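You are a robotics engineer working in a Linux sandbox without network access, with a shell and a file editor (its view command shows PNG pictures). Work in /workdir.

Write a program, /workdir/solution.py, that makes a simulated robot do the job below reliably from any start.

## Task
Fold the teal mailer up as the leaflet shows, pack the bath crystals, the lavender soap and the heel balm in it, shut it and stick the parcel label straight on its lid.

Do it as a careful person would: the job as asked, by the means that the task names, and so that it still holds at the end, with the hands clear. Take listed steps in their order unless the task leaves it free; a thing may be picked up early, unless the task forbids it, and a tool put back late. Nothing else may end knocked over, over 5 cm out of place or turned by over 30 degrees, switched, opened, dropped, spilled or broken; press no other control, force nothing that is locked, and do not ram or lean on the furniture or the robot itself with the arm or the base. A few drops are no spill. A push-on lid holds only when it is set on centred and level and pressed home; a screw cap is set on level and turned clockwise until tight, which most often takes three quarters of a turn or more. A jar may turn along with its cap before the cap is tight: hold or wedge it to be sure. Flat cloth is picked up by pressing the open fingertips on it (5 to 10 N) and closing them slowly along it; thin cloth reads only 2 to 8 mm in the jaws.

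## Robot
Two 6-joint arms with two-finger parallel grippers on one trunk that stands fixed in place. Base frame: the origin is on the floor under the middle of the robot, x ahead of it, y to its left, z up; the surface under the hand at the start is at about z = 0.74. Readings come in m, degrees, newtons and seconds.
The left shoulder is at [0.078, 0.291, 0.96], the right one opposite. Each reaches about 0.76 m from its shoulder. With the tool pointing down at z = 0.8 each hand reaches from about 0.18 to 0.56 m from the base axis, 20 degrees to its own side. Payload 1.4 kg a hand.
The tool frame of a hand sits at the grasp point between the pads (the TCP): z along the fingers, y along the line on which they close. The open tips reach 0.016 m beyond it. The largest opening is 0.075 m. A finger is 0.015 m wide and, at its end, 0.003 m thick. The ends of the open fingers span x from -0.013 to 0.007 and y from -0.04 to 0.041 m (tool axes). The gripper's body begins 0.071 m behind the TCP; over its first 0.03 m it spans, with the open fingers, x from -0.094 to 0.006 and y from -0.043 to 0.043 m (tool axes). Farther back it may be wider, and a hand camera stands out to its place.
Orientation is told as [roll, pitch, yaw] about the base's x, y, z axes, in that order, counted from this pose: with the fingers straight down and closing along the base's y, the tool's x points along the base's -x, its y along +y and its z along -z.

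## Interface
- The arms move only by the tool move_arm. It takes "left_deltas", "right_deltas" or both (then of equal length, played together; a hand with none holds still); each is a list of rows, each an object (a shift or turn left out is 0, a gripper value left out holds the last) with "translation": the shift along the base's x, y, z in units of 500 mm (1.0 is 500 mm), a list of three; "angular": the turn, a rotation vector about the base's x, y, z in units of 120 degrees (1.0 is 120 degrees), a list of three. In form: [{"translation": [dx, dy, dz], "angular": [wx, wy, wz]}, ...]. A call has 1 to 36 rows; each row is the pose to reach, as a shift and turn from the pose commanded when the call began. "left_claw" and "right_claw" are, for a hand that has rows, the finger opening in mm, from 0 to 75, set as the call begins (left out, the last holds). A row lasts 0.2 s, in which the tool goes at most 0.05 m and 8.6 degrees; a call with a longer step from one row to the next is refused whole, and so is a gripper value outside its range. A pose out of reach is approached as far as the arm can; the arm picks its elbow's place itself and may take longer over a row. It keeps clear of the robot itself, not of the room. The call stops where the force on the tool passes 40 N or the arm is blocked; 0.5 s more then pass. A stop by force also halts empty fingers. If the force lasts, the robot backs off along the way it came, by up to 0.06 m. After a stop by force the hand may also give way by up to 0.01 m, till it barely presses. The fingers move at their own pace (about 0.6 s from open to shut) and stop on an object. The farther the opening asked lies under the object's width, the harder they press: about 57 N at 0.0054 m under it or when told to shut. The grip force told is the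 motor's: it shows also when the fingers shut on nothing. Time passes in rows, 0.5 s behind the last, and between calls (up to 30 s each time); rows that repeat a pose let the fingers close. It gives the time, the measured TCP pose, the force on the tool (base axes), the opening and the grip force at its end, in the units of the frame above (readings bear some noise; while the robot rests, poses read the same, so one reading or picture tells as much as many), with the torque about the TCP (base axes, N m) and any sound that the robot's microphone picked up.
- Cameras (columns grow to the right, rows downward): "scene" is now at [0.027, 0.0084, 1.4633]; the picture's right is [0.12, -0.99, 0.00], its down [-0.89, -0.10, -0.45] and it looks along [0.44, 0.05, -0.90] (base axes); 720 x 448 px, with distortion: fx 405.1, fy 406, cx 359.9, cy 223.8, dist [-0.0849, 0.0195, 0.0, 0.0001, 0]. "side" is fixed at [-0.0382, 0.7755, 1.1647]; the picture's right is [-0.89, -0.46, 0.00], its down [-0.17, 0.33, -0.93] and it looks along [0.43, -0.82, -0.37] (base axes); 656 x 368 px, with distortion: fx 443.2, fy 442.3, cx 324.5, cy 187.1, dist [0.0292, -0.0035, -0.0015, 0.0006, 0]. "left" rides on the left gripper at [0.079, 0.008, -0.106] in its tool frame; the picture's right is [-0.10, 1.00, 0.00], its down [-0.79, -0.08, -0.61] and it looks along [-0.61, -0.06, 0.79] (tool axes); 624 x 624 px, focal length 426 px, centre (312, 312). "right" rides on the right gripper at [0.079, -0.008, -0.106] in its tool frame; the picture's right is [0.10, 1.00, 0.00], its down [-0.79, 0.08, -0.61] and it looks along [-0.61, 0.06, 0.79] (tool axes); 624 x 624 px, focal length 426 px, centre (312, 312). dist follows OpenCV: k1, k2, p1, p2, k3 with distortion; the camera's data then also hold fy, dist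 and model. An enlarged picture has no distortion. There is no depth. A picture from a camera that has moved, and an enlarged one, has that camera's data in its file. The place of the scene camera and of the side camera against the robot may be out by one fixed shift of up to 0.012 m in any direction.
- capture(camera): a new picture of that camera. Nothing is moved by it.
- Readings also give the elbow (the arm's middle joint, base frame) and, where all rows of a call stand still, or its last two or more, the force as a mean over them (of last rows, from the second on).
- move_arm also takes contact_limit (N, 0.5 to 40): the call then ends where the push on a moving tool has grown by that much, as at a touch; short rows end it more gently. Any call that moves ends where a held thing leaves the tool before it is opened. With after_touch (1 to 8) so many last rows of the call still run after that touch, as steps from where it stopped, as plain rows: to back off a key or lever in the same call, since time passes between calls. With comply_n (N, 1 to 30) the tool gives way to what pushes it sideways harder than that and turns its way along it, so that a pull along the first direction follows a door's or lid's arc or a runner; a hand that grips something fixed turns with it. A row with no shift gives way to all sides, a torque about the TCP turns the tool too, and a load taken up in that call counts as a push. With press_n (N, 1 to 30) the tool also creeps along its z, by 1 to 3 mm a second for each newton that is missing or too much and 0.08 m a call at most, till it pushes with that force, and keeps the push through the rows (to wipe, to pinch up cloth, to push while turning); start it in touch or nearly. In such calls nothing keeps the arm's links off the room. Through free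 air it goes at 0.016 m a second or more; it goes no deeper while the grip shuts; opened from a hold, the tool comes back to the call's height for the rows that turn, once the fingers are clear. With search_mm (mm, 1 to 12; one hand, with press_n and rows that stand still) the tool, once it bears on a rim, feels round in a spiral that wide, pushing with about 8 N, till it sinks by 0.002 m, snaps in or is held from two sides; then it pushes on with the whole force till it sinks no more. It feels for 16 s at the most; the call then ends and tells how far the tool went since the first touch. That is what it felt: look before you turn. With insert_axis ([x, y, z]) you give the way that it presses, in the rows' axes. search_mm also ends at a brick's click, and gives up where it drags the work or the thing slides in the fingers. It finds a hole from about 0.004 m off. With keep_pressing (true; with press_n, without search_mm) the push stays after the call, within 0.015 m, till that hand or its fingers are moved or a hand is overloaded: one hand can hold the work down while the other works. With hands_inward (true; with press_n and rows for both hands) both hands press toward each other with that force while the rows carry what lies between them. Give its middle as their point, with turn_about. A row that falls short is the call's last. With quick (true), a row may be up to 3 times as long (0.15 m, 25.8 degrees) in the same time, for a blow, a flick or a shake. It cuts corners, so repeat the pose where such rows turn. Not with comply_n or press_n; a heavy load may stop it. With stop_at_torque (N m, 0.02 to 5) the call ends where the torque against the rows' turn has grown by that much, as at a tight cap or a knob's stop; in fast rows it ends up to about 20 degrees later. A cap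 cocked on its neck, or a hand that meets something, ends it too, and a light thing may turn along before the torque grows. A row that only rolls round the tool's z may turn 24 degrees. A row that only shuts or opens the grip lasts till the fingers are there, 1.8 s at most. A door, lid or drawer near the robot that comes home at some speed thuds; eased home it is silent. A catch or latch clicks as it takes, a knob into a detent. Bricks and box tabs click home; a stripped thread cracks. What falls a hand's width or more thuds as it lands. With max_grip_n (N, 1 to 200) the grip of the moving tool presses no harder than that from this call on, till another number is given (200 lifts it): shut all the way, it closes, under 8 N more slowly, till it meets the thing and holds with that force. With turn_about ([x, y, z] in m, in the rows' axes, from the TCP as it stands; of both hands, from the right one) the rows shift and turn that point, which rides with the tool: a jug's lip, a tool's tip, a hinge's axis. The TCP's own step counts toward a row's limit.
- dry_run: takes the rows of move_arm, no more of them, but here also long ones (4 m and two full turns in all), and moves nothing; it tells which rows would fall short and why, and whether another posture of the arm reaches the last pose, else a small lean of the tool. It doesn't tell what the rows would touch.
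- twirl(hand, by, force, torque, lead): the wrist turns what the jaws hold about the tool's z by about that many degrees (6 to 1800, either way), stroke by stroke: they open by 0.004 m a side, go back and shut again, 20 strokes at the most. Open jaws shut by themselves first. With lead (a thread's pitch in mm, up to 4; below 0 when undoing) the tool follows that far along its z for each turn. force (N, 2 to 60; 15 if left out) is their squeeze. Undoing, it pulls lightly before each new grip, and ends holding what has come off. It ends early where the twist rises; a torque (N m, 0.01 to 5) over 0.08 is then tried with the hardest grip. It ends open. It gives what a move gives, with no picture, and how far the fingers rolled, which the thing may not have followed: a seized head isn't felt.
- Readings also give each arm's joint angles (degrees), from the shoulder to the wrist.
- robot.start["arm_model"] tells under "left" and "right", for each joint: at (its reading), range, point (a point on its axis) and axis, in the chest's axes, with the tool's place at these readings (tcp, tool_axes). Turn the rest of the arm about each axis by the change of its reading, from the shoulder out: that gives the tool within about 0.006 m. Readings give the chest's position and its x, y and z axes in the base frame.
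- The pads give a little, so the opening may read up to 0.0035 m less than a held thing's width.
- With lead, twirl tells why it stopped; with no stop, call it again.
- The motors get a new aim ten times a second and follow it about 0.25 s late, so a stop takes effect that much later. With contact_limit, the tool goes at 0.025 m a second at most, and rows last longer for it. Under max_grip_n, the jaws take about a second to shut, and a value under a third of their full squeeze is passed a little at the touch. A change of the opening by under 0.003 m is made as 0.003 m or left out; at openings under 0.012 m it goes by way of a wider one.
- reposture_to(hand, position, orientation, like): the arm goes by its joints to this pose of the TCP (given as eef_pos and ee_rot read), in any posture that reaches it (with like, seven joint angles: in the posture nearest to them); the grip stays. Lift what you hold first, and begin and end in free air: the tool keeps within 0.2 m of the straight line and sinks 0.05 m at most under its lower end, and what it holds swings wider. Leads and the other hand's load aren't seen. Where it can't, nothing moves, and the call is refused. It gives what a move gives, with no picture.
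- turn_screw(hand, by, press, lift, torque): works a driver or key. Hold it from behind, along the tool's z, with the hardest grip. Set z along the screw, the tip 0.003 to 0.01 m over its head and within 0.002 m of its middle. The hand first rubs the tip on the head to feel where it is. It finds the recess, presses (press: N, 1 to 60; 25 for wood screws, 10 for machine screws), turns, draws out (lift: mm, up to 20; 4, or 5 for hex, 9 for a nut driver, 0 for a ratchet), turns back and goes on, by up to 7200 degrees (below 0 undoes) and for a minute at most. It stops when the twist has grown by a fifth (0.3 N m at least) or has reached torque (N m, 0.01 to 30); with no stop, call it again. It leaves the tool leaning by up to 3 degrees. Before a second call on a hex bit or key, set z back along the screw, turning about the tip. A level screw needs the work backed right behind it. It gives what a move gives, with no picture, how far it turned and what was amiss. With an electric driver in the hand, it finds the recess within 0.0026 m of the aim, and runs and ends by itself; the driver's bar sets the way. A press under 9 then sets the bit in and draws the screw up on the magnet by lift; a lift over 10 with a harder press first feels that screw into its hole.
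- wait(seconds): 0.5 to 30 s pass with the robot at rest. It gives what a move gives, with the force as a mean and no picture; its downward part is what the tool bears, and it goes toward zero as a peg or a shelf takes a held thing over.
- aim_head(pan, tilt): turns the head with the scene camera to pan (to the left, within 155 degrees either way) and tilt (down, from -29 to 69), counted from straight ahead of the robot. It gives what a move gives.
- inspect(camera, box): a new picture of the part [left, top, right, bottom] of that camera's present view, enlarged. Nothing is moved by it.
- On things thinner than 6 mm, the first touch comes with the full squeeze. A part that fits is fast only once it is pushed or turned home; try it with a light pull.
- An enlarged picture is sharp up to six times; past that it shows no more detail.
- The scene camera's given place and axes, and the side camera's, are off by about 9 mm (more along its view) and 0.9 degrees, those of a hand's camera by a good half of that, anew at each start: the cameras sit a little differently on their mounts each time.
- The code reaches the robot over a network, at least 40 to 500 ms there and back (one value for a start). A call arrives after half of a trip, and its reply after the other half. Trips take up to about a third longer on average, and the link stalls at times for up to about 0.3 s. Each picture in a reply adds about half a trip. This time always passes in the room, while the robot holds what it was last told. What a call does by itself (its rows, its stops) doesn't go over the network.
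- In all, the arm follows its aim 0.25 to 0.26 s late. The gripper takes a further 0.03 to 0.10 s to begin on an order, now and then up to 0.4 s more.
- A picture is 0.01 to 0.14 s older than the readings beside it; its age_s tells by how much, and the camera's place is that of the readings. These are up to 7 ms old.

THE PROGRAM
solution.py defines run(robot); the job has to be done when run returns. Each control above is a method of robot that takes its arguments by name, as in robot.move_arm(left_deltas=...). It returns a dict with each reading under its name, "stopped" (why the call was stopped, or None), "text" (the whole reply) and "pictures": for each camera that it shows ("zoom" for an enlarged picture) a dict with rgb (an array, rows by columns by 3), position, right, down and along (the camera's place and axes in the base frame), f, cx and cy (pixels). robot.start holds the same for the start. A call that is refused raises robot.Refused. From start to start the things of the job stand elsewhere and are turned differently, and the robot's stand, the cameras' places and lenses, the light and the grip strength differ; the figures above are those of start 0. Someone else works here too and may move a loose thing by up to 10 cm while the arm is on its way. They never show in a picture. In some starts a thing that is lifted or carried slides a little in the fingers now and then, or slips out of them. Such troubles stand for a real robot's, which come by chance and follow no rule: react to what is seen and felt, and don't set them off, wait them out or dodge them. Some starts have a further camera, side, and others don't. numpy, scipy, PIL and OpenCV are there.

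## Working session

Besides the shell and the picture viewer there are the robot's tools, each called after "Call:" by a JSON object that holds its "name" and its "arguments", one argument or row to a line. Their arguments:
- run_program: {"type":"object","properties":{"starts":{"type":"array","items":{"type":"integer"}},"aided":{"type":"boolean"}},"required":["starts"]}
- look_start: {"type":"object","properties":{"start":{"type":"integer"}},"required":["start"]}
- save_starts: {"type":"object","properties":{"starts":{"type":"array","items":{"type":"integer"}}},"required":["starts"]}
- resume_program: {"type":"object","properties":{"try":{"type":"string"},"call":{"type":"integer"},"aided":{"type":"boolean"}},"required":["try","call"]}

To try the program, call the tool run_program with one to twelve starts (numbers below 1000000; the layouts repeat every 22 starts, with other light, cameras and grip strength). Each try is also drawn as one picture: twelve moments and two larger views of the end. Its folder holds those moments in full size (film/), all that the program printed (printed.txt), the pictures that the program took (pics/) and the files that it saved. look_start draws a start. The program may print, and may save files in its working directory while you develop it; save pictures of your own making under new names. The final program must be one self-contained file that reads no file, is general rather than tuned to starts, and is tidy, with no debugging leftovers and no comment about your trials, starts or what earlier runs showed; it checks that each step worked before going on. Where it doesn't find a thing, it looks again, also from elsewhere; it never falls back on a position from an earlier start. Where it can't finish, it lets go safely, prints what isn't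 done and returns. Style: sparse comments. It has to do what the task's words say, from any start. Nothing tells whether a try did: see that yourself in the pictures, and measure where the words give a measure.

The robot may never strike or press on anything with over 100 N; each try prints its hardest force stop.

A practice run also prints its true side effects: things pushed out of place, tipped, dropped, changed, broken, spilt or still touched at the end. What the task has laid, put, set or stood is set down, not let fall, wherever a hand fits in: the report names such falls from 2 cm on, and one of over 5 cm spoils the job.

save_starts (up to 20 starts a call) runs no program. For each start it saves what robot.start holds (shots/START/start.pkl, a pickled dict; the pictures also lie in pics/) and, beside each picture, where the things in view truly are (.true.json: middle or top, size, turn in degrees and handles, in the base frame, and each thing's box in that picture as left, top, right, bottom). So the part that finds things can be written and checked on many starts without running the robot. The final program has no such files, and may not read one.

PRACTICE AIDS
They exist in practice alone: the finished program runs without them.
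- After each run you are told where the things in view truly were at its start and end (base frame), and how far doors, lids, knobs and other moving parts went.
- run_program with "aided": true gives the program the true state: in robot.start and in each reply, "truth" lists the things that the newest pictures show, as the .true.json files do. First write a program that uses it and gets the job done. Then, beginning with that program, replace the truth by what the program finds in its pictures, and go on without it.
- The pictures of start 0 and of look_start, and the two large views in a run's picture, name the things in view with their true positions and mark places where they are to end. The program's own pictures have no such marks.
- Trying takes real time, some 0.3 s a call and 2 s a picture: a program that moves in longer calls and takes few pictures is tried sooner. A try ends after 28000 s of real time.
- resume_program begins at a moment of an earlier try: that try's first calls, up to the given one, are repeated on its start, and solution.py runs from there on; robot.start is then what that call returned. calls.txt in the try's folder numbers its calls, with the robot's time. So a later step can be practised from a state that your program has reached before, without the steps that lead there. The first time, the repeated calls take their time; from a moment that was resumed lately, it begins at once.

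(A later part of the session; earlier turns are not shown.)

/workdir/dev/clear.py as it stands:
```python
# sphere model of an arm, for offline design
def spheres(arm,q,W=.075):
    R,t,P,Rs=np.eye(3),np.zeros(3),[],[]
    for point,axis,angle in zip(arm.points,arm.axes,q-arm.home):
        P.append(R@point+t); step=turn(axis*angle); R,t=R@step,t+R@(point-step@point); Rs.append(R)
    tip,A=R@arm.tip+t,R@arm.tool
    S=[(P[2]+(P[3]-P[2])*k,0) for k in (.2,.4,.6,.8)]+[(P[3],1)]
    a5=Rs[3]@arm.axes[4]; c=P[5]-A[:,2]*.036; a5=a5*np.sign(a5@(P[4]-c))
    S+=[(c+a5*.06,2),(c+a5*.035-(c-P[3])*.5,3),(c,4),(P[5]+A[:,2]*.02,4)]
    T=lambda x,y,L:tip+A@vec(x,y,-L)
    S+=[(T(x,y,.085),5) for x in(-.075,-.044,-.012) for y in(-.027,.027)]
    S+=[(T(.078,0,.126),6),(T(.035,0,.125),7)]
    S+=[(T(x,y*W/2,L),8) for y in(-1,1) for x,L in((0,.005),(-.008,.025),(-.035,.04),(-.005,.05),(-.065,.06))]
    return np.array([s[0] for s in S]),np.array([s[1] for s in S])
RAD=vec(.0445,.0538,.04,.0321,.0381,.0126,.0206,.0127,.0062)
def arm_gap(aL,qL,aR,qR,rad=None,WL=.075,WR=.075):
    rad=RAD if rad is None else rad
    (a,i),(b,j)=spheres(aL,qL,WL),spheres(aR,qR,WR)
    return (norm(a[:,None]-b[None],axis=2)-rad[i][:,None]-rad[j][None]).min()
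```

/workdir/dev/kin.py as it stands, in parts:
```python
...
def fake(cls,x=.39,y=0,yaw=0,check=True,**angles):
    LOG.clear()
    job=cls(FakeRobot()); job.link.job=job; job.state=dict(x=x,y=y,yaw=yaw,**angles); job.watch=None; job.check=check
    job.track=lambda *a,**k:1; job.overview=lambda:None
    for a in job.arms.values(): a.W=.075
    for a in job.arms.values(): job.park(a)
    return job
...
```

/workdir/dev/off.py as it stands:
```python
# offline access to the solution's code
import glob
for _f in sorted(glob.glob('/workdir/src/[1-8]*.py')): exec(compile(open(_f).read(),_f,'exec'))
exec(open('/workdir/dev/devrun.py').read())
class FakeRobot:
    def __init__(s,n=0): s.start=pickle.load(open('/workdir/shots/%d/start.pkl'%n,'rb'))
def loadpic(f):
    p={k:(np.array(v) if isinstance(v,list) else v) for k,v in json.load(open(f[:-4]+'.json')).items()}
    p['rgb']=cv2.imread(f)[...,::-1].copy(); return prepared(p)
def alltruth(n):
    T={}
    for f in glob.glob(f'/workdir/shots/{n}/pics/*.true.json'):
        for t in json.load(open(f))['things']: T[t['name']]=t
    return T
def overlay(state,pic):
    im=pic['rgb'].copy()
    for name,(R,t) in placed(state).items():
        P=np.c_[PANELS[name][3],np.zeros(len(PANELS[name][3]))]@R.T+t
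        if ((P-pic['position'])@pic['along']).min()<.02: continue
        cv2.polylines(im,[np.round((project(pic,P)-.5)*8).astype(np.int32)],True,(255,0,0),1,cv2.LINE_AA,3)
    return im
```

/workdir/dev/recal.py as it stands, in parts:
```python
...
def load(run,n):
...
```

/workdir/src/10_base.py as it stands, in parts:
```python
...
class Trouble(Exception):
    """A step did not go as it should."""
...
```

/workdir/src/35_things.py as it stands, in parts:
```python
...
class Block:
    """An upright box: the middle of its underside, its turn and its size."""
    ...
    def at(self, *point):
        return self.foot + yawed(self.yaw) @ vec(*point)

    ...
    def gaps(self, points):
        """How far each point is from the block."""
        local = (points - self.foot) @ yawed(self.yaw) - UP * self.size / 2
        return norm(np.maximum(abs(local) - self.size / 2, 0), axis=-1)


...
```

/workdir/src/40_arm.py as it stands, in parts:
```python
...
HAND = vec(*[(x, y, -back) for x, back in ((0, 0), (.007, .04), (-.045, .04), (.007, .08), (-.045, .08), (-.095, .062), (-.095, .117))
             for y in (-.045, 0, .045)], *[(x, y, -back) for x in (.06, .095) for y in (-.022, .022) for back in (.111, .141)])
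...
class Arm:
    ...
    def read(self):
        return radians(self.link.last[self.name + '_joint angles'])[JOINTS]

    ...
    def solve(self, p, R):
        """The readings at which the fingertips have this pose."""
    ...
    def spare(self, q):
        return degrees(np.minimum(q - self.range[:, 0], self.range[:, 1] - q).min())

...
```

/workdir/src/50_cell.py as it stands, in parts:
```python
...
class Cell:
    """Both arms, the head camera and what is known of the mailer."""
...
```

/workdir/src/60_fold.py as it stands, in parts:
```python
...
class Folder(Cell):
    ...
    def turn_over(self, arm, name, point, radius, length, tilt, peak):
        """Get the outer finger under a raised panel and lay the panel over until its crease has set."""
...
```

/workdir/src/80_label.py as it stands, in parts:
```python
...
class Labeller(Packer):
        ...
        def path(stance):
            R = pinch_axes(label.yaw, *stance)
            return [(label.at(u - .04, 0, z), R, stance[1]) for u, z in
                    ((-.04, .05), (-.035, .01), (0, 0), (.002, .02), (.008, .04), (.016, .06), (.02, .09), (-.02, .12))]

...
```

```bash
cd /workdir; cut -c1-200 runs/092_start18/log.txt | tail -32; cut -c1-200 runs/092_start16/log.txt | head -12; cat dev/kin.py
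```

```text
239 angle back earL -0.832 true 0.3 @(396,112,-1)
247 pry back earL 2 2 
250 angle back earL 15.160 true 16.2 @(396,113,-0)
282 angle back earL 96.000 true 96.1 @(396,112,-0) line 0.44@96 fit-ok 94..124
282 angle back earR -0.289 true None @(396,112,-0)
290 pry back earR 2 2 
293 angle back earR 17.413 true None @(397,112,-1)
299 TROUBLE the right hand cannot reach [ 0.481 -0.034  0.761] (399,114,-1.0) beL=96 front=82
304 angle back earR 17.713 true None @(397,112,-1)
310 TROUBLE the right hand cannot reach [ 0.481 -0.034  0.761] (399,114,-1.0) beL=96 front=82
315 angle back earR 17.644 true None @(397,112,-0)
321 TROUBLE the right hand cannot reach [ 0.48  -0.034  0.761] (398,114,-1.0) beL=96 front=82
326 angle back earR 17.411 true None @(397,113,-0)
332 TROUBLE the right hand cannot reach [ 0.48  -0.034  0.761] (398,114,-1.0) beL=96 front=82
337 angle back earR 17.229 true None @(397,113,-0)
FAILED 337 Trouble('the back earR does not stand') (398,114,-1.0) beL=96 front=82
  File "solution.py", line 1814, in <lambda>
    steps=[('cal',job.calibrate),('room',prep),('fold',lambda:job.fold(*job.places[:2])),('pack',lambda:job.pack(job.places[2])),
                                                              ~~~~~~~~^^^^^^^^^^^^^^^^^
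  File "solution.py", line 1238, in fold
    self.stand_up(side, 'back ear' + SIDES[side], (.085, .095 * side), .054, .059, (.3, .42, .55, .7), (.02, .13), 33, 152)
    ~~~~~~~~~~~~~^^^^^^^^^^^^^^^^^^^^^^^^^^^^^^^^^^^^^^^^^^^^^^^^^^^^^^^^^^^^^^^^^^^^^^^^^^^^^^^^^^^^^^^^^^^^^^^^^^^^^^^^^^
  File "solution.py", line 1095, in stand_up
    self.until(f'the {name} does not stand', lambda: self.angle(name) > peak - 68, work, 5)
    ~~~~~~~~~~^^^^^^^^^^^^^^^^^^^^^^^^^^^^^^^^^^^^^^^^^^^^^^^^^^^^^^^^^^^^^^^^^^^^^^^^^^^^^
  File "solution.py", line 825, in until
    raise Trouble(complaint)

   T bath crystals [259. 284.   8.] 46 0
   T lavender soap [121. 300.   8.] 13 0
   T heel balm [  32. -498.    8.] 167 0
   T parcel label [ 186. -224.   75.] -109 0
50 observe (457,35,-18.6)  0.964 1.252 TRUE (459,49,-17.0)  
CK cal 50 | est (457,35,-18.6)  | true (459,49,-17.0) 
51 places 0.266 [0.41 0.02 0.  ] [0.4  0.02 0.  ] [0.39 0.   0.  ] 
54 aside heel balm (np.float64(19.246128308953075), 30) [ 0.408 -0.42   0.74 ] 
57 pick heel balm [ 0.3303 -0.3414  0.74  ] 19.246 [-0.0094 -0.0017  0.    ] 18.735 
57 TROUBLE the heel balm is not where it was (459,49,-17.0) lid=-90
65 aside heel balm (np.float64(19.165013574157676), 30) [ 0.408 -0.42   0.74 ] 
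68 pick heel balm [ 0.3303 -0.3415  0.74  ] 19.165 [-0.0084 -0.0009  0.    ] 18.821 
68 TROUBLE the heel balm is not where it was (459,49,-17.0) lid=-90
76 aside heel balm (np.float64(19.21275442128371), 30) [ 0.408 -0.42   0.74 ] 
79 pick heel balm [ 0.3303 -0.3415  0.74  ] 19.213 [-0.0085 -0.001   0.    ] 18.868 
79 TROUBLE the heel balm is not where it was (459,49,-17.0) lid=-90
# offline kinematic replay: reach, arm-arm gap, table and card clearance
exec(open('/workdir/dev/off.py').read()); exec(open('/workdir/dev/clear.py').read())
LOG={}
def hand_cloud(W):
    P=[];T=[]
    for L in (25,33,42,52,62,72,80):
        xb=np.interp(L,(0,20,40,57,62,80),(-7,-24,-45,-70,-95,-95)); t=np.interp(L,(0,20,33,72),(2,5,8,24))
        for s in(-1,1):
            for x in np.linspace(xb,7,4):
                for y in (W*500,min(W*500+t,max(43,W*500+12))): P.append((x,s*y,-L)); T.append('finger')
    for L in(80,100,117):
        for x in np.linspace(-94,6,5):
            for y in np.linspace(-43,43,4): P.append((x,y,-L)); T.append('body')
    for x in(60,95):
        for y in(-22,22):
            for L in(111,141): P.append((x,y,-L)); T.append('cam')
    return np.array(P)/1000,np.array(T)
def panel_dist(frame,shape,P):
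    R,t=frame; Q=(P-t)@R; a,b=shape,np.roll(shape,-1,0); d=b-a
    k=np.clip(((Q[:,None,:2]-a)*d).sum(2)/(d*d).sum(1),0,1)
    e=norm(Q[:,None,:2]-a-k[...,None]*d,axis=2).min(1)
    e=np.where(in_polygon(shape,Q[:,:2]),0,e)
    return np.hypot(e,Q[:,2])-CARD/2
def card_gaps(a,state,q=None):
    q=a.goal if q is None else q
    p,R=a.pose(q); C,T=hand_cloud(a.W); C=C@R.T+p
    S,i=spheres(a,q,a.W); m=i<5; P=np.r_[C,S[m]]; rad=np.r_[np.zeros(len(C)),RAD[i[m]]]; T=np.r_[T,['wrist']*m.sum()]
    out={}
    for name,fr in placed(state).items():
        d=panel_dist(fr,PANELS[name][3],P)-rad
        for part in('finger','body','cam','wrist'): out[a.name[0]+part+'/'+name]=d[T==part].min()
    out[a.name[0]+'body/table']=(P[T!='finger',2]-rad[T!='finger']).min()-TABLE
    return out
def _play(self,plans,**o):
    n=max(map(len,plans.values())); plans={a:a.stretched(p,n) for a,p in plans.items()}; stop=None; job=self.job
    for a in job.arms.values():
        if a.name+'_claw' in o: a.W=o[a.name+'_claw']/1e3
    if 'contact_limit' in o: n=max(1,n-3); stop='touch'
    LOG['calls']=LOG.get('calls',0)+(n+35)//36
    for k in range(n):
        for a,plan in plans.items():
            a.goal,a.load=plan[k]; a.aim=a.goal
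            if 'near' in LOG:
                if job.check:
                    for key,d in card_gaps(a,job.state).items(): LOG['near'][key]=min(LOG['near'].get(key,1),d)
                if job.watch: job.watch(a,*a.pose())
        if 'near' in LOG:
            L,R=job.arms[1],job.arms[-1]; LOG['rows']+=1
            LOG['gap']=min(LOG['gap'],arm_gap(L,L.goal,R,R.goal,WL=L.W,WR=R.W))
    return stop
Link.play=_play
Arm.read=lambda s:s.goal if hasattr(s,'goal') else radians(s.link.last[s.name+'_joint angles'])[JOINTS]
Arm.width=lambda s:s.W+.02
Arm.settle=lambda s,*a:None
Link.call=lambda s,name,**k:s.last
def fake(cls,x=.39,y=0,yaw=0,check=True,**angles):
    LOG.clear()
    job=cls(FakeRobot()); job.link.job=job; job.state=dict(x=x,y=y,yaw=yaw,**angles); job.watch=None; job.check=check
    job.track=lambda *a,**k:1; job.overview=lambda:None
    for a in job.arms.values(): a.W=.075
    for a in job.arms.values(): job.park(a)
    return job
def step(name,f,lim=.012,skip=()):
    LOG.update(gap=1,rows=0,calls=0,near={})
    try: f(); e=''
    except Trouble as err: e='!! '+str(err)
    near=' '.join('%s=%.0f'%(k,v*1e3) for k,v in sorted(LOG['near'].items(),key=lambda kv:kv[1]) if v<lim and not any(s in k for s in skip))
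    print('%-9s gap %3.0f rows %d calls %d %s | %s'%(name,LOG['gap']*1e3,LOG['rows'],LOG['calls'],e,near))
EARS={'front':89,'back':90,'front earL':90,'front earR':90,'back earL':92,'back earR':92}
WALL=lambda t:{'outer'+t:90,'top'+t:80,'inner'+t:100}
BOXSTATE={**EARS,**WALL('L'),**WALL('R')}
```

```bash
cd /workdir; cat > dev/t.py <<'EOF'
exec(open('/workdir/dev/kin.py').read())
Cell.note=lambda *a:None
d,arms,n,last=pickle.load(open('runs/092_start18/ck_room.pkl','rb'))
print(d['_link'])
job=fake(Labeller,.397,.112,0,check=False,**{'back earR':17})
job.link.obstacles=[Block(*b) for b in d['_link']['obstacles']]
arm=job.arms[-1]; arm.offset=arms[-1]['offset']
def choose(path,options):
    for lean in (0,.1,.2,.28,.42,.55,.7):
        st=path(lean); sp=[]
        for p,R,*_ in st:
            try: sp.append(arm.spare(arm.solve(p,R)))
            except OutOfReach: sp.append(-1)
        g=[min(b.gaps(p+HAND@R.T).min() for b in job.link.obstacles) for p,R,*_ in st]
        k=np.argmin(g); p,R=st[k][:2]; i=np.min([b.gaps(p+HAND@R.T) for b in job.link.obstacles],0).argmin()
        print(lean,'spare %.0f@%d'%(min(sp),np.argmin(sp)),'gap %.0f@%d'%(min(g)*1e3,k),HAND[i],np.round((p+R@HAND[i]-job.at(0,0))*1e3))
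    raise Trouble()
arm.choose=choose
for x,y in ((.397,.112),(.39,.12),(.38,.12),(.39,.14),(.37,.14),(.39,.02)):
    job.state.update(x=x,y=y); print(x,y)
    try: job.turn_over(arm,'back earR',(.085,-.095),.054,.059,33,152)
    except Trouble: pass
EOF
python dev/t.py; grep -n "class Block" -A32 src/35_things.py
```

```text
{'obstacles': [(array([ 0.6125, -0.1224,  0.74  ]), np.float64(-18.360597557477735), array([0.118, 0.12 , 0.075])), (array([ 0.5802, -0.1117,  0.74  ]), np.float64(-18.360597557477735), array([0.1  , 0.076, 0.075]))], 'moves': 48}
0.397 0.112
0 spare 40@21 gap 0@0 [-0.045 -0.045 -0.08 ] [ 130. -227.   63.]
0.1 spare 51@21 gap 0@0 [-0.095 -0.045 -0.062] [ 173. -222.   56.]
0.2 spare 60@15 gap 0@0 [-0.095 -0.045 -0.062] [ 166. -227.   62.]
0.28 spare 63@15 gap 0@0 [-0.095 -0.045 -0.062] [ 160. -230.   67.]
0.42 spare 67@15 gap 0@0 [-0.095 -0.045 -0.062] [ 149. -234.   75.]
0.55 spare 65@0 gap 2@2 [-0.095 -0.045 -0.062] [ 138. -215.   77.]
0.7 spare 59@0 gap 8@2 [-0.095 -0.045 -0.062] [ 127. -218.   81.]
0.39 0.12
0 spare 41@21 gap 0@0 [-0.095 -0.045 -0.062] [ 180. -217.   48.]
0.1 spare 53@21 gap 0@0 [-0.095 -0.045 -0.062] [ 173. -222.   56.]
0.2 spare 61@15 gap 0@0 [-0.095 -0.045 -0.062] [ 166. -227.   62.]
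0.28 spare 64@15 gap 0@0 [-0.095 -0.045 -0.062] [ 160. -230.   67.]
0.42 spare 68@15 gap 0@0 [-0.095 -0.045 -0.062] [ 149. -234.   75.]
0.55 spare 64@0 gap 4@1 [-0.095 -0.045 -0.062] [ 138. -219.   78.]
0.7 spare 58@0 gap 11@0 [-0.095 -0.045 -0.062] [ 127. -241.   84.]
0.38 0.12
0 spare 44@21 gap 0@0 [-0.095 -0.045 -0.062] [ 180. -217.   48.]
0.1 spare 55@21 gap 0@0 [-0.095 -0.045 -0.062] [ 173. -222.   56.]
0.2 spare 62@15 gap 0@0 [-0.095 -0.045 -0.062] [ 166. -227.   62.]
0.28 spare 65@0 gap 0@0 [-0.095 -0.045 -0.062] [ 160. -230.   67.]
0.42 spare 68@0 gap 0@0 [-0.095 -0.045 -0.062] [ 149. -234.   75.]
0.55 spare 61@0 gap 8@0 [-0.095 -0.045 -0.062] [ 138. -238.   80.]
0.7 spare 55@0 gap 19@0 [-0.095 -0.045 -0.062] [ 127. -241.   84.]
0.39 0.14
0 spare 35@15 gap 0@0 [-0.095 -0.045 -0.062] [ 180. -217.   48.]
0.1 spare 52@12 gap 0@0 [-0.095 -0.045 -0.062] [ 173. -222.   56.]
0.2 spare 58@15 gap 0@0 [-0.095 -0.045 -0.062] [ 166. -227.   62.]
0.28 spare 61@15 gap 0@0 [-0.095 -0.045 -0.062] [ 160. -230.   67.]
0.42 spare 65@15 gap 0@0 [-0.095 -0.045 -0.062] [ 149. -234.   75.]
0.55 spare 66@0 gap 6@0 [-0.095 -0.045 -0.062] [ 138. -238.   80.]
0.7 spare 61@0 gap 16@0 [-0.095 -0.045 -0.062] [ 127. -241.   84.]
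0.37 0.14
0 spare 46@12 gap 0@0 [-0.095 -0.045 -0.062] [ 180. -217.   48.]
0.1 spare 57@21 gap 0@0 [-0.095 -0.045 -0.062] [ 173. -222.   56.]
0.2 spare 62@15 gap 0@0 [-0.095 -0.045 -0.062] [ 166. -227.   62.]
0.28 spare 65@15 gap 5@0 [-0.095 -0.045 -0.062] [ 160. -230.   67.]
0.42 spare 67@15 gap 14@0 [-0.095 -0.045 -0.062] [ 149. -234.   75.]
0.55 spare 61@0 gap 23@0 [-0.095 -0.045 -0.062] [ 138. -238.   80.]
0.7 spare 56@0 gap 33@0 [-0.095 -0.045 -0.062] [ 127. -241.   84.]
0.39 0.02
0 spare 39@21 gap 0@0 [-0.095  0.    -0.062] [ 180. -179.   72.]
0.1 spare 50@21 gap 0@14 [-0.095 -0.045 -0.062] [ 173. -121.   73.]
0.2 spare 58@0 gap 0@15 [-0.095 -0.045 -0.062] [ 166. -121.   73.]
0.28 spare 59@0 gap 3@15 [-0.095 -0.045 -0.062] [ 160. -124.   78.]
0.42 spare 62@0 gap 10@15 [-0.095 -0.045 -0.062] [ 149. -129.   85.]
0.55 spare 55@0 gap 16@15 [-0.095 -0.045 -0.062] [ 138. -133.   91.]
0.7 spare 49@0 gap 22@15 [-0.095 -0.045 -0.062] [ 127. -135.   95.]
8:class Block:
9-    """An upright box: the middle of its underside, its turn and its size."""
10-
11-    def __init__(self, foot, yaw, size):
12-        self.foot, self.yaw, self.size = np.array(foot, float), yaw, size
13-
14-    def at(self, *point):
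15-        return self.foot + yawed(self.yaw) @ vec(*point)
16-
17-    def corners(self):
18-        return self.foot + CORNERS * self.size @ yawed(self.yaw).T
19-
20-    def rim(self):
21-        return self.foot + rim_samples(CORNERS[[0, 4, 6, 2], :2] * self.size[:2], .01)[0] @ yawed(self.yaw).T
22-
23-    def gaps(self, points):
24-        """How far each point is from the block."""
25-        local = (points - self.foot) @ yawed(self.yaw) - UP * self.size / 2
26-        return norm(np.maximum(abs(local) - self.size / 2, 0), axis=-1)
27-
28-
29-def balanced(pic):
30-    """Hue, saturation and brightness, with the pale surroundings as neutral and of brightness 1."""
31-    rgb = cv2.GaussianBlur(pic['rgb'].astype(np.float32), (0, 0), .6)
32-    top = rgb.max(2)
33-    pale = (top - rgb.min(2) < .3 * top) & (top > .55 * np.percentile(top, 90))
34-    return cv2.cvtColor(rgb / (np.median(rgb[pale], 0) if pale.any() else np.float32(200)), cv2.COLOR_RGB2HSV).transpose(2, 0, 1)
35-
36-
37-def on_level(pic, uv, height):
38-    """Where the rays of these pixels meet a level plane."""
39-    want = (uv - (pic['cx'], pic['cy'])) / pic['f']
40-    ray, (eye, axes) = want, camera_pose(pic)
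```

```bash
cd /workdir; sed -n '58,128p' runs/092_start4/log.txt | cut -c1-175 | awk 'NR<=24 && NR%2==0 || NR>24 && NR<=42 || NR>66'; echo; grep -n seat runs/092_start{1,2,6,7,8,9}/log.txt | cut -d: -f1,3 | sed 's/runs.092_start//; s/.log.txt//' | awk '{printf "%s|%s,%s,%s ", $1,$3*1000,$4,$5} END{print ""}'; grep -h "CK wall " runs/092_start{1,2,6,7,8,9}/log.txt | sed 's/.*true//'
```

```text
399 l -127,401,210 at -127,399,207 F-4,-1,-1 w74.6  (410,24,0.0) back=53 beL=90 beR=90 front=77 feR=90 innerR=14
401 r 22,-95,37 at 15,-96,34 F-2,1,12 w2.1  (410,24,0.0) back=85 beL=90 beR=89 front=77 feR=90 innerR=14
404 l 12,243,8 at 12,243,9 F-0,1,1 w0.0  (410,24,1.0) back=85 beR=89 front=77 feR=90 innerL=12 innerR=14
406 l 12,214,22 at 14,220,24 F-1,3,-0 w0.0  (411,24,0.0) back=85 beR=89 front=77 feR=90 innerL=23 innerR=14 topL=6
408 l 12,200,62 at 13,198,65 F2,2,-2 w20.0  (410,24,1.0) back=85 beR=90 front=77 feR=90 innerL=32 innerR=14 outerL=20 topL=12
410 l 12,174,79 at 10,172,80 F1,2,-0 w57.7  (409,23,2.0) back=85 beR=90 front=77 feR=90 innerL=31 outerL=46 topL=11
412 l 12,133,76 at 7,131,73 F0,1,2 w71.8  (409,23,2.0) back=85 beL=90 beR=90 front=77 feL=90 feR=90 innerL=22 outerL=80 topL=7
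414 l 12,93,62 at 13,97,61 F-3,3,4 w65.8  (410,22,1.0) back=85 beL=109 beR=90 front=77 feL=96 feR=90 innerL=32 outerL=92 topL=31
416 l 12,72,55 at 16,69,59 F-1,4,2 w59.8  (410,22,1.0) back=85 beL=108 beR=90 front=77 feL=98 feR=90 innerL=35 outerL=92 topL=55
418 l 12,78,33 at 15,74,38 F-0,2,5 w43.2  (409,20,2.0) back=85 beL=101 beR=91 front=78 feL=96 feR=90 innerL=75 outerL=91 topL=56
420 l 12,89,23 at 18,84,33 F0,0,1 w23.4 stopped in row 2 (left hand): the held thing left the tool; the commanded pose is now the measured one (411,19,2.0) back=85 beL=90 beR=
422 l 12,89,23 at 16,83,30 F-3,3,10 w22.1  (410,19,2.0) back=85 beL=90 beR=92 front=80 feL=89 feR=90 innerL=113 outerL=90 topL=48
423 l 12,94,25 at 19,91,30 F2,-2,-1 w8.3  (410,19,2.0) back=85 beL=90 beR=92 front=80 feL=90 feR=90 innerL=124 outerL=90 topL=56
424 l 12,94,19 at 18,91,29 F-2,0,7 w8.3  (410,19,2.0) back=85 beL=90 beR=92 front=80 feL=90 feR=90 innerL=123 outerL=90 topL=57
425 l 12,94,14 at 20,91,20 F-1,1,7 w10.1  (410,19,2.0) back=85 beL=90 beR=92 front=81 feL=90 feR=90 innerL=121 outerL=90 topL=57
426 l 12,94,14 at 19,90,18 F-2,2,10 w10.1  (410,19,2.0) back=85 beL=90 beR=92 front=81 feL=90 feR=90 innerL=120 outerL=90 topL=58
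427 l 12,94,14 at 19,91,17 F-2,1,13 w9.9  (410,19,2.0) back=85 beL=90 beR=92 front=82 feL=90 feR=90 innerL=120 outerL=90 topL=59
428 l 12,94,14 at 19,91,17 F-4,0,15 w9.6  (410,19,2.0) back=85 beL=90 beR=92 front=82 feL=90 feR=90 innerL=119 outerL=90 topL=60
429 l 12,94,14 at 19,91,16 F-3,-1,17 w9.6  (410,19,2.0) back=85 beL=90 beR=92 front=82 feL=90 feR=90 innerL=119 outerL=90 topL=60
430 l 12,94,14 at 19,91,16 F-5,1,21 w8.6  (410,19,2.0) back=85 beL=90 beR=92 front=82 feL=90 feR=90 innerL=118 outerL=90 topL=61
431 l 12,94,14 at 18,91,15 F-6,0,23 w8.6  (410,19,2.0) back=85 beL=90 beR=92 front=82 feL=90 feR=90 innerL=118 outerL=90 topL=61
432 l 12,94,14 at 18,91,14 F-6,1,26 w8.6  (410,19,2.0) back=85 beL=90 beR=92 front=83 feL=90 feR=90 innerL=118 outerL=90 topL=62
433 l 12,94,14 at 17,92,13 F-5,-2,27 w8.6  (410,19,2.0) back=85 beL=90 beR=92 front=83 feL=90 feR=90 innerL=118 outerL=90 topL=62
434 l 12,94,14 at 16,92,10 F-8,0,29 w8.6  (410,19,2.0) back=85 beL=90 beR=92 front=83 feL=90 feR=90 innerL=118 outerL=90 topL=62
435 l 12,94,14 at 15,93,9 F-7,0,29 w8.6  (410,19,2.0) back=85 beL=90 beR=92 front=83 feL=90 feR=90 innerL=118 outerL=90 topL=62
436 l 12,94,14 at 15,93,9 F-8,-0,30 w8.6  (410,19,2.0) back=85 beL=90 beR=92 front=83 feL=90 feR=90 innerL=118 outerL=90 topL=62
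436 seat 0.009 29.800 0 
437 l 12,94,25 at 18,91,23 F3,-2,-6 w8.6  (409,19,3.0) back=85 beL=90 beR=93 front=83 feL=90 feR=90 innerL=119 outerL=90 topL=60
438 l 12,94,19 at 17,91,21 F2,-2,-2 w8.6  (409,19,3.0) back=85 beL=90 beR=93 front=83 feL=90 feR=90 innerL=119 outerL=90 topL=60
439 l 12,94,14 at 16,92,17 F-5,-1,13 w8.6  (409,19,3.0) back=85 beL=90 beR=92 front=83 feL=90 feR=90 innerL=119 outerL=90 topL=61
463 l 12,94,14 at 13,94,9 F-10,1,32 w8.6  (409,19,3.0) back=86 beL=90 beR=92 front=83 feL=90 feR=90 innerL=118 outerL=90 topL=62
464 l 12,94,14 at 12,94,8 F-11,1,35 w8.6  (409,19,3.0) back=86 beL=90 beR=92 front=83 feL=90 feR=90 innerL=118 outerL=90 topL=62
465 l 12,94,14 at 12,94,8 F-11,-0,36 w8.6  (409,19,3.0) back=86 beL=90 beR=92 front=83 feL=90 feR=90 innerL=118 outerL=90 topL=62
465 seat 0.009 35.800 0 
466 l 12,94,14 at 19,92,19 F-4,1,7 w8.6  (409,19,3.0) back=86 beL=90 beR=92 front=83 feL=90 feR=90 innerL=117 outerL=90 topL=62

1:450|9,29.700,0 1:464|9,31.400,2 1:509|19,7.400,0 1:511|17,7.300,0 1:527|9,33.900,2 2:428|9,31.700,0 2:444|9,32.400,2 2:488|19,5.600,0 2:490|18,8.500,0 2:506|9,35.900,2 6:408|9,29.200,0 6:423|9,32.200,2 6:467|18,7.400,0 6:469|17,7.100,0 6:471|16,7.500,0 6:511|9,30.500,2 7:425|9,32.700,0 7:432|9,31.800,0 7:443|9,4.100,2 7:497|18,6.400,0 7:499|16,7.400,0 7:501|14,6.900,0 7:541|9,30.600,2 8:493|9,28.000,0 8:511|9,32.600,2 8:564|9,29.100,2 9:411|9,28.400,0 9:428|9,33.600,2 9:485|19,7.900,0 9:487|17,8.400,0 9:502|9,37.400,2 
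 (378,33,2.0) beL=94 beR=96 front=77 innerL=15 innerR=15
 (383,21,0.0) beL=95 front=77 innerL=15 innerR=14
 (406,31,-2.0) beL=96 front=80 innerL=14 innerR=14
 (408,20,-2.0) beL=95 front=77 innerL=13 innerR=13
 (371,124,1.0) beL=94 front=79 innerL=17 innerR=14
 (373,8,-4.0) beL=95 front=78 innerL=14 innerR=15
```

```bash
cd /workdir; cat > dev/seats.py <<'EOF'
import re,sys
for f in sys.argv[1:]:
    print('==',f); out=[]
    for l in open('runs/%s/log.txt'%f):
        m=re.match(r'(\d+) ([lr]) \S+,(\d+) at (\S+) F\S+,(\S+),(\S+) w(\S+) (.*)',l)
        if ' seat ' in l: print(' '.join(out[-14:]),'=>',l.split()[-1]); out=[]
        elif m and int(m[3])<=25 and float(m[7])<25:
            t=m[2].upper(); g=lambda k:(re.search(k+t+r'=(\d+)',l) or [0,'90'])[1]
            out.append('%s/%s:%s+%s%s'%(m[6],m[7],g('top'),g('inner'),'!' if 'stopped' in l else ''))
EOF
python dev/seats.py 092_start{1,2,6,7,8,9,3} | cut -c1-250
```

```text
== 092_start1
-3/8.2:55+124 4/8.5:56+123 11/9.5:58+121 8/9.5:59+120 10/9.5:59+120 12/9.2:60+119 16/9.2:61+119 20/9.2:61+118 20/9.2:62+118 24/9.2:64+116 27/9.2:65+114 28/9.2:68+112 29/9.2:69+111 30/9.2:71+110 => 0
-3/8.5:70+110 -0/8.8:71+109 10/9.2:69+111 12/9.2:69+111 13/9.2:69+111 16/9.2:69+111 18/9.2:70+110 21/9.2:71+109 24/9.2:72+108 26/9.2:74+107 27/9.2:75+105 29/9.2:78+103 32/9.2:80+100 31/9.2:80+100 => 2
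30/14.3:89+91 30/14.3:89+91 32/14.3:89+91 34/14.3:89+91 33/14.3:89+91 0/13.9:88+91 2/0.0:90+15 1/0.0:90+15 -2/0.0:5+24 6/23.8:99+60 3/19.4:88+78 7/19.0:86+79 => 0
2/17.0:80+88 7/16.7:78+90 => 0
10/9.5:81+100 10/9.5:81+100 13/9.5:81+100 16/9.2:81+99 17/9.2:81+99 20/9.5:83+97 24/9.2:85+96 24/9.2:86+94 26/9.2:87+94 27/9.2:89+92 29/9.2:90+90 32/9.2:90+90 34/9.2:90+90 34/9.2:90+90 => 2
== 092_start2
11/11.2:55+122 12/11.0:56+121 9/10.6:56+121 13/10.4:57+120 15/10.2:58+120 15/10.2:58+120 18/9.8:60+119 24/9.4:61+118 23/9.3:64+116 26/9.3:65+115 26/9.3:67+113 29/9.3:68+112 33/9.4:71+109 32/9.4:72+108 => 0
9/9.1:72+108 12/9.1:72+108 12/9.1:72+108 12/9.1:72+108 17/9.1:73+107 20/9.1:74+106 23/9.1:75+105 25/9.1:78+102 26/9.1:80+100 28/9.1:80+100 28/9.1:80+100 31/9.1:82+98 33/9.1:85+95 32/9.1:88+93 => 2
31/14.2:89+90 32/14.2:89+90 35/14.2:89+90 34/14.2:89+90 2/14.2:89+90 1/0.0:90+14 1/0.0:90+15 -1/0.0:6+25 5/23.7:99+61 1/19.8:90+75 6/19.5:88+76 => 0
2/17.9:84+84 8/17.6:81+86 => 0
8/9.6:81+100 13/9.4:81+99 14/9.4:81+99 15/9.4:81+99 19/9.3:81+99 21/9.3:82+98 21/9.3:83+98 26/9.4:88+93 28/9.4:90+91 29/9.4:90+91 31/9.4:90+91 34/9.4:90+91 37/9.4:90+91 36/9.4:90+91 => 2
== 092_start6
6/8.6:63+117 12/9.1:64+116 13/9.1:64+116 13/9.1:64+116 13/9.1:64+116 16/9.1:65+115 19/9.1:65+115 21/9.1:66+114 24/9.1:67+113 26/9.1:68+112 27/9.1:69+111 27/9.1:70+110 30/9.1:71+109 29/9.1:72+108 => 0
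-1/8.6:72+109 8/9.1:71+109 11/9.1:71+109 14/9.1:71+109 14/9.1:72+108 16/9.1:72+108 21/9.1:73+107 23/9.1:74+106 25/9.1:77+103 26/9.1:79+102 27/9.1:80+100 29/9.1:80+100 33/9.1:81+100 32/9.1:81+99 => 2
31/14.3:90+90 31/14.3:90+90 34/14.3:90+90 33/14.3:90+90 3/14.3:90+90 1/0.0:90+14 1/0.0:90+14 -1/0.0:4+22 6/22.9:99+60 1/18.2:87+78 7/18.2:86+80 => 0
3/17.2:82+84 7/17.2:81+86 => 0
1/15.9:77+92 8/15.6:76+93 => 0
-1/8.6:71+109 7/8.6:71+109 12/9.4:80+101 12/9.4:80+101 13/9.4:80+101 15/9.4:80+101 18/9.4:80+101 19/9.4:80+100 22/9.4:81+100 25/9.4:86+94 27/9.4:90+90 28/9.4:90+90 32/9.4:90+90 30/9.4:90+90 => 2
== 092_start7
1/0.0:90+13 1/0.0:90+13 0/0.0:6+23 -1/22.7:47+113! 6/22.1:47+115 4/21.9:49+114 9/21.9:49+117 -2/8.4:56+124 7/8.4:57+122 25/8.9:60+120 28/8.9:61+119 28/8.9:61+118 33/8.9:62+117 33/8.9:63+116 => 0
-1/8.4:63+116 6/8.4:63+116 26/8.9:64+116 27/8.9:64+116 28/8.9:65+114 32/8.9:67+113 32/8.9:68+112 => 0
-2/8.4:68+112 4/8.6:68+112 24/9.2:70+110 27/9.2:72+108 28/9.2:76+104 29/9.2:80+100 33/9.2:84+96 32/9.5:91+90 2/9.5:91+90! 4/9.2:91+90 => 2
24/14.3:90+89 26/14.3:90+89 26/14.3:90+89 30/14.3:90+89 31/14.3:90+89 35/14.3:90+89 34/14.3:90+89 3/14.3:90+89 2/0.0:90+13 1/0.0:90+13 -1/0.0:6+24 6/23.0:99+60 2/18.1:85+81 6/17.8:84+82 => 0
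2/16.5:79+89 7/16.2:77+92 => 0
2/14.6:74+97 7/14.0:73+99 => 0
-2/8.6:71+109 4/8.6:71+109 9/9.5:80+100 8/9.5:80+100 12/9.5:80+100 14/9.5:80+100 18/9.5:81+100 20/9.5:83+98 21/9.5:87+94 24/9.5:90+90 26/9.5:90+90 29/9.5:90+90 30/9.5:90+90 31/9.5:90+90 => 2
== 092_start8
8/9.0:61+119 9/9.0:61+119 9/9.0:61+119 10/9.0:61+119 13/9.1:61+119 15/9.0:61+118 18/9.0:62+117 21/9.0:64+116 22/9.0:65+115 25/9.1:67+113 25/9.1:68+112 26/9.1:70+110 29/9.1:71+109 28/9.1:73+108 => 0
8/9.0:70+110 12/9.0:70+110 13/9.1:70+110 14/9.1:70+110 18/9.1:70+110 18/9.1:71+109 22/9.1:73+107 25/9.1:75+105 27/9.1:77+103 28/9.1:79+101 27/9.1:80+100 30/9.1:80+100 33/9.1:83+98 33/9.1:84+97 => 2
0/0.0:5+24 4/23.8:98+62 1/8.6:72+109 6/8.6:72+108 10/9.4:81+99 12/9.4:81+99 14/9.4:81+99 16/9.4:82+98 18/9.4:84+96 21/9.4:87+93 24/9.4:90+90 28/9.4:90+90 30/9.4:90+90 29/9.4:90+90 => 2
== 092_start9
5/8.5:57+122 7/9.2:59+120 10/9.2:60+120 10/9.2:60+119 13/9.2:61+119 16/8.8:61+118 19/8.8:62+118 21/9.2:63+117 23/9.2:64+115 27/9.2:66+114 26/9.2:68+112 28/9.2:69+111 30/9.2:71+109 28/9.2:72+108 => 0
11/9.2:71+109 12/9.2:71+109 15/9.2:72+108 18/9.2:72+108 21/9.2:73+107 20/9.2:74+107 24/9.2:75+105 27/9.2:77+103 29/9.2:80+100 29/9.2:80+100 29/9.2:80+100 32/9.2:81+99 34/9.2:82+98 34/9.2:83+97 => 2
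23/14.3:90+90 25/14.3:90+90 26/14.3:90+90 28/14.3:90+90 30/14.3:90+90 32/14.3:90+90 34/14.3:90+90 0/14.3:90+90 1/0.0:90+15 2/0.0:90+15 -0/0.0:5+25 4/23.5:99+61 2/19.7:90+75 8/19.0:87+78 => 0
3/17.3:82+86 8/17.0:79+89 => 0
10/8.5:69+111 9/9.5:81+100 9/9.5:81+100 13/9.2:81+100 17/9.2:81+100 18/9.2:81+99 20/9.2:82+98 24/9.2:85+96 26/9.5:87+94 28/9.5:90+91 31/9.5:90+91 32/9.5:90+91 38/9.5:90+91 37/9.5:90+91 => 2
== 092_start3
-0/0.0:5+24 0/20.9:58+107! 3/20.4:58+108 -3/8.5:59+120 4/8.5:59+120 16/8.4:60+120 16/8.4:60+119 19/8.4:60+119 22/8.4:60+119 24/8.4:61+119 24/8.5:61+119 27/8.5:61+119 30/8.5:61+119 28/8.5:61+119 => 0
-4/8.5:60+119 2/8.5:60+119 16/8.5:61+119 18/8.5:61+119 18/8.5:61+119 21/8.5:61+119 23/8.5:61+118 27/8.5:61+118 28/8.5:61+118 26/8.5:61+118 30/8.5:61+118 32/8.5:61+118 32/8.5:62+118 => 0
3/8.5:61+119 16/8.5:61+119 17/8.5:61+119 20/8.5:61+118 22/8.5:61+118 22/8.5:61+118 26/8.5:62+118 26/8.5:62+118 28/8.5:62+118 29/8.5:62+118 30/8.5:62+118 31/8.5:62+118 35/8.5:62+118 34/8.5:62+118 => 0
3/8.4:58+121 10/9.0:61+119 11/9.0:61+119 12/9.1:61+119 15/9.0:62+118 17/9.0:62+118 18/9.0:62+117 21/9.0:63+117 25/9.0:64+116 27/9.0:66+114 28/9.0:67+113 29/9.0:68+112 32/9.0:69+111 32/9.1:70+110 => 0
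1/8.8:70+110 9/9.1:68+112 11/9.0:68+112 14/9.0:68+111 15/9.0:69+111 18/9.0:69+111 21/9.1:70+110 24/9.1:71+109 27/9.1:72+108 26/9.1:73+107 29/9.1:74+106 32/9.1:78+103 32/9.1:80+100 32/9.1:81+99 => 2
31/14.1:90+90 32/14.1:90+90 32/14.1:90+90 36/14.1:90+90 34/14.1:90+90 -0/14.1:90+90 0/0.0:90+13 1/0.0:90+13 -0/0.0:90+14 -1/0.0:6+23 5/23.0:99+60 2/19.0:89+75 8/18.5:87+78 => 0
2/17.4:84+83 8/16.9:81+86 => 0
2/15.4:76+93 6/15.0:74+96 => 0
6/8.7:73+107 11/9.4:80+100 11/9.4:80+100 12/9.4:80+100 12/9.5:80+100 15/9.2:80+100 18/9.2:80+100 19/9.2:82+99 24/9.2:84+96 25/9.2:86+94 26/9.2:88+93 27/9.2:89+91 30/9.2:90+90 29/9.2:90+90 => 2
```

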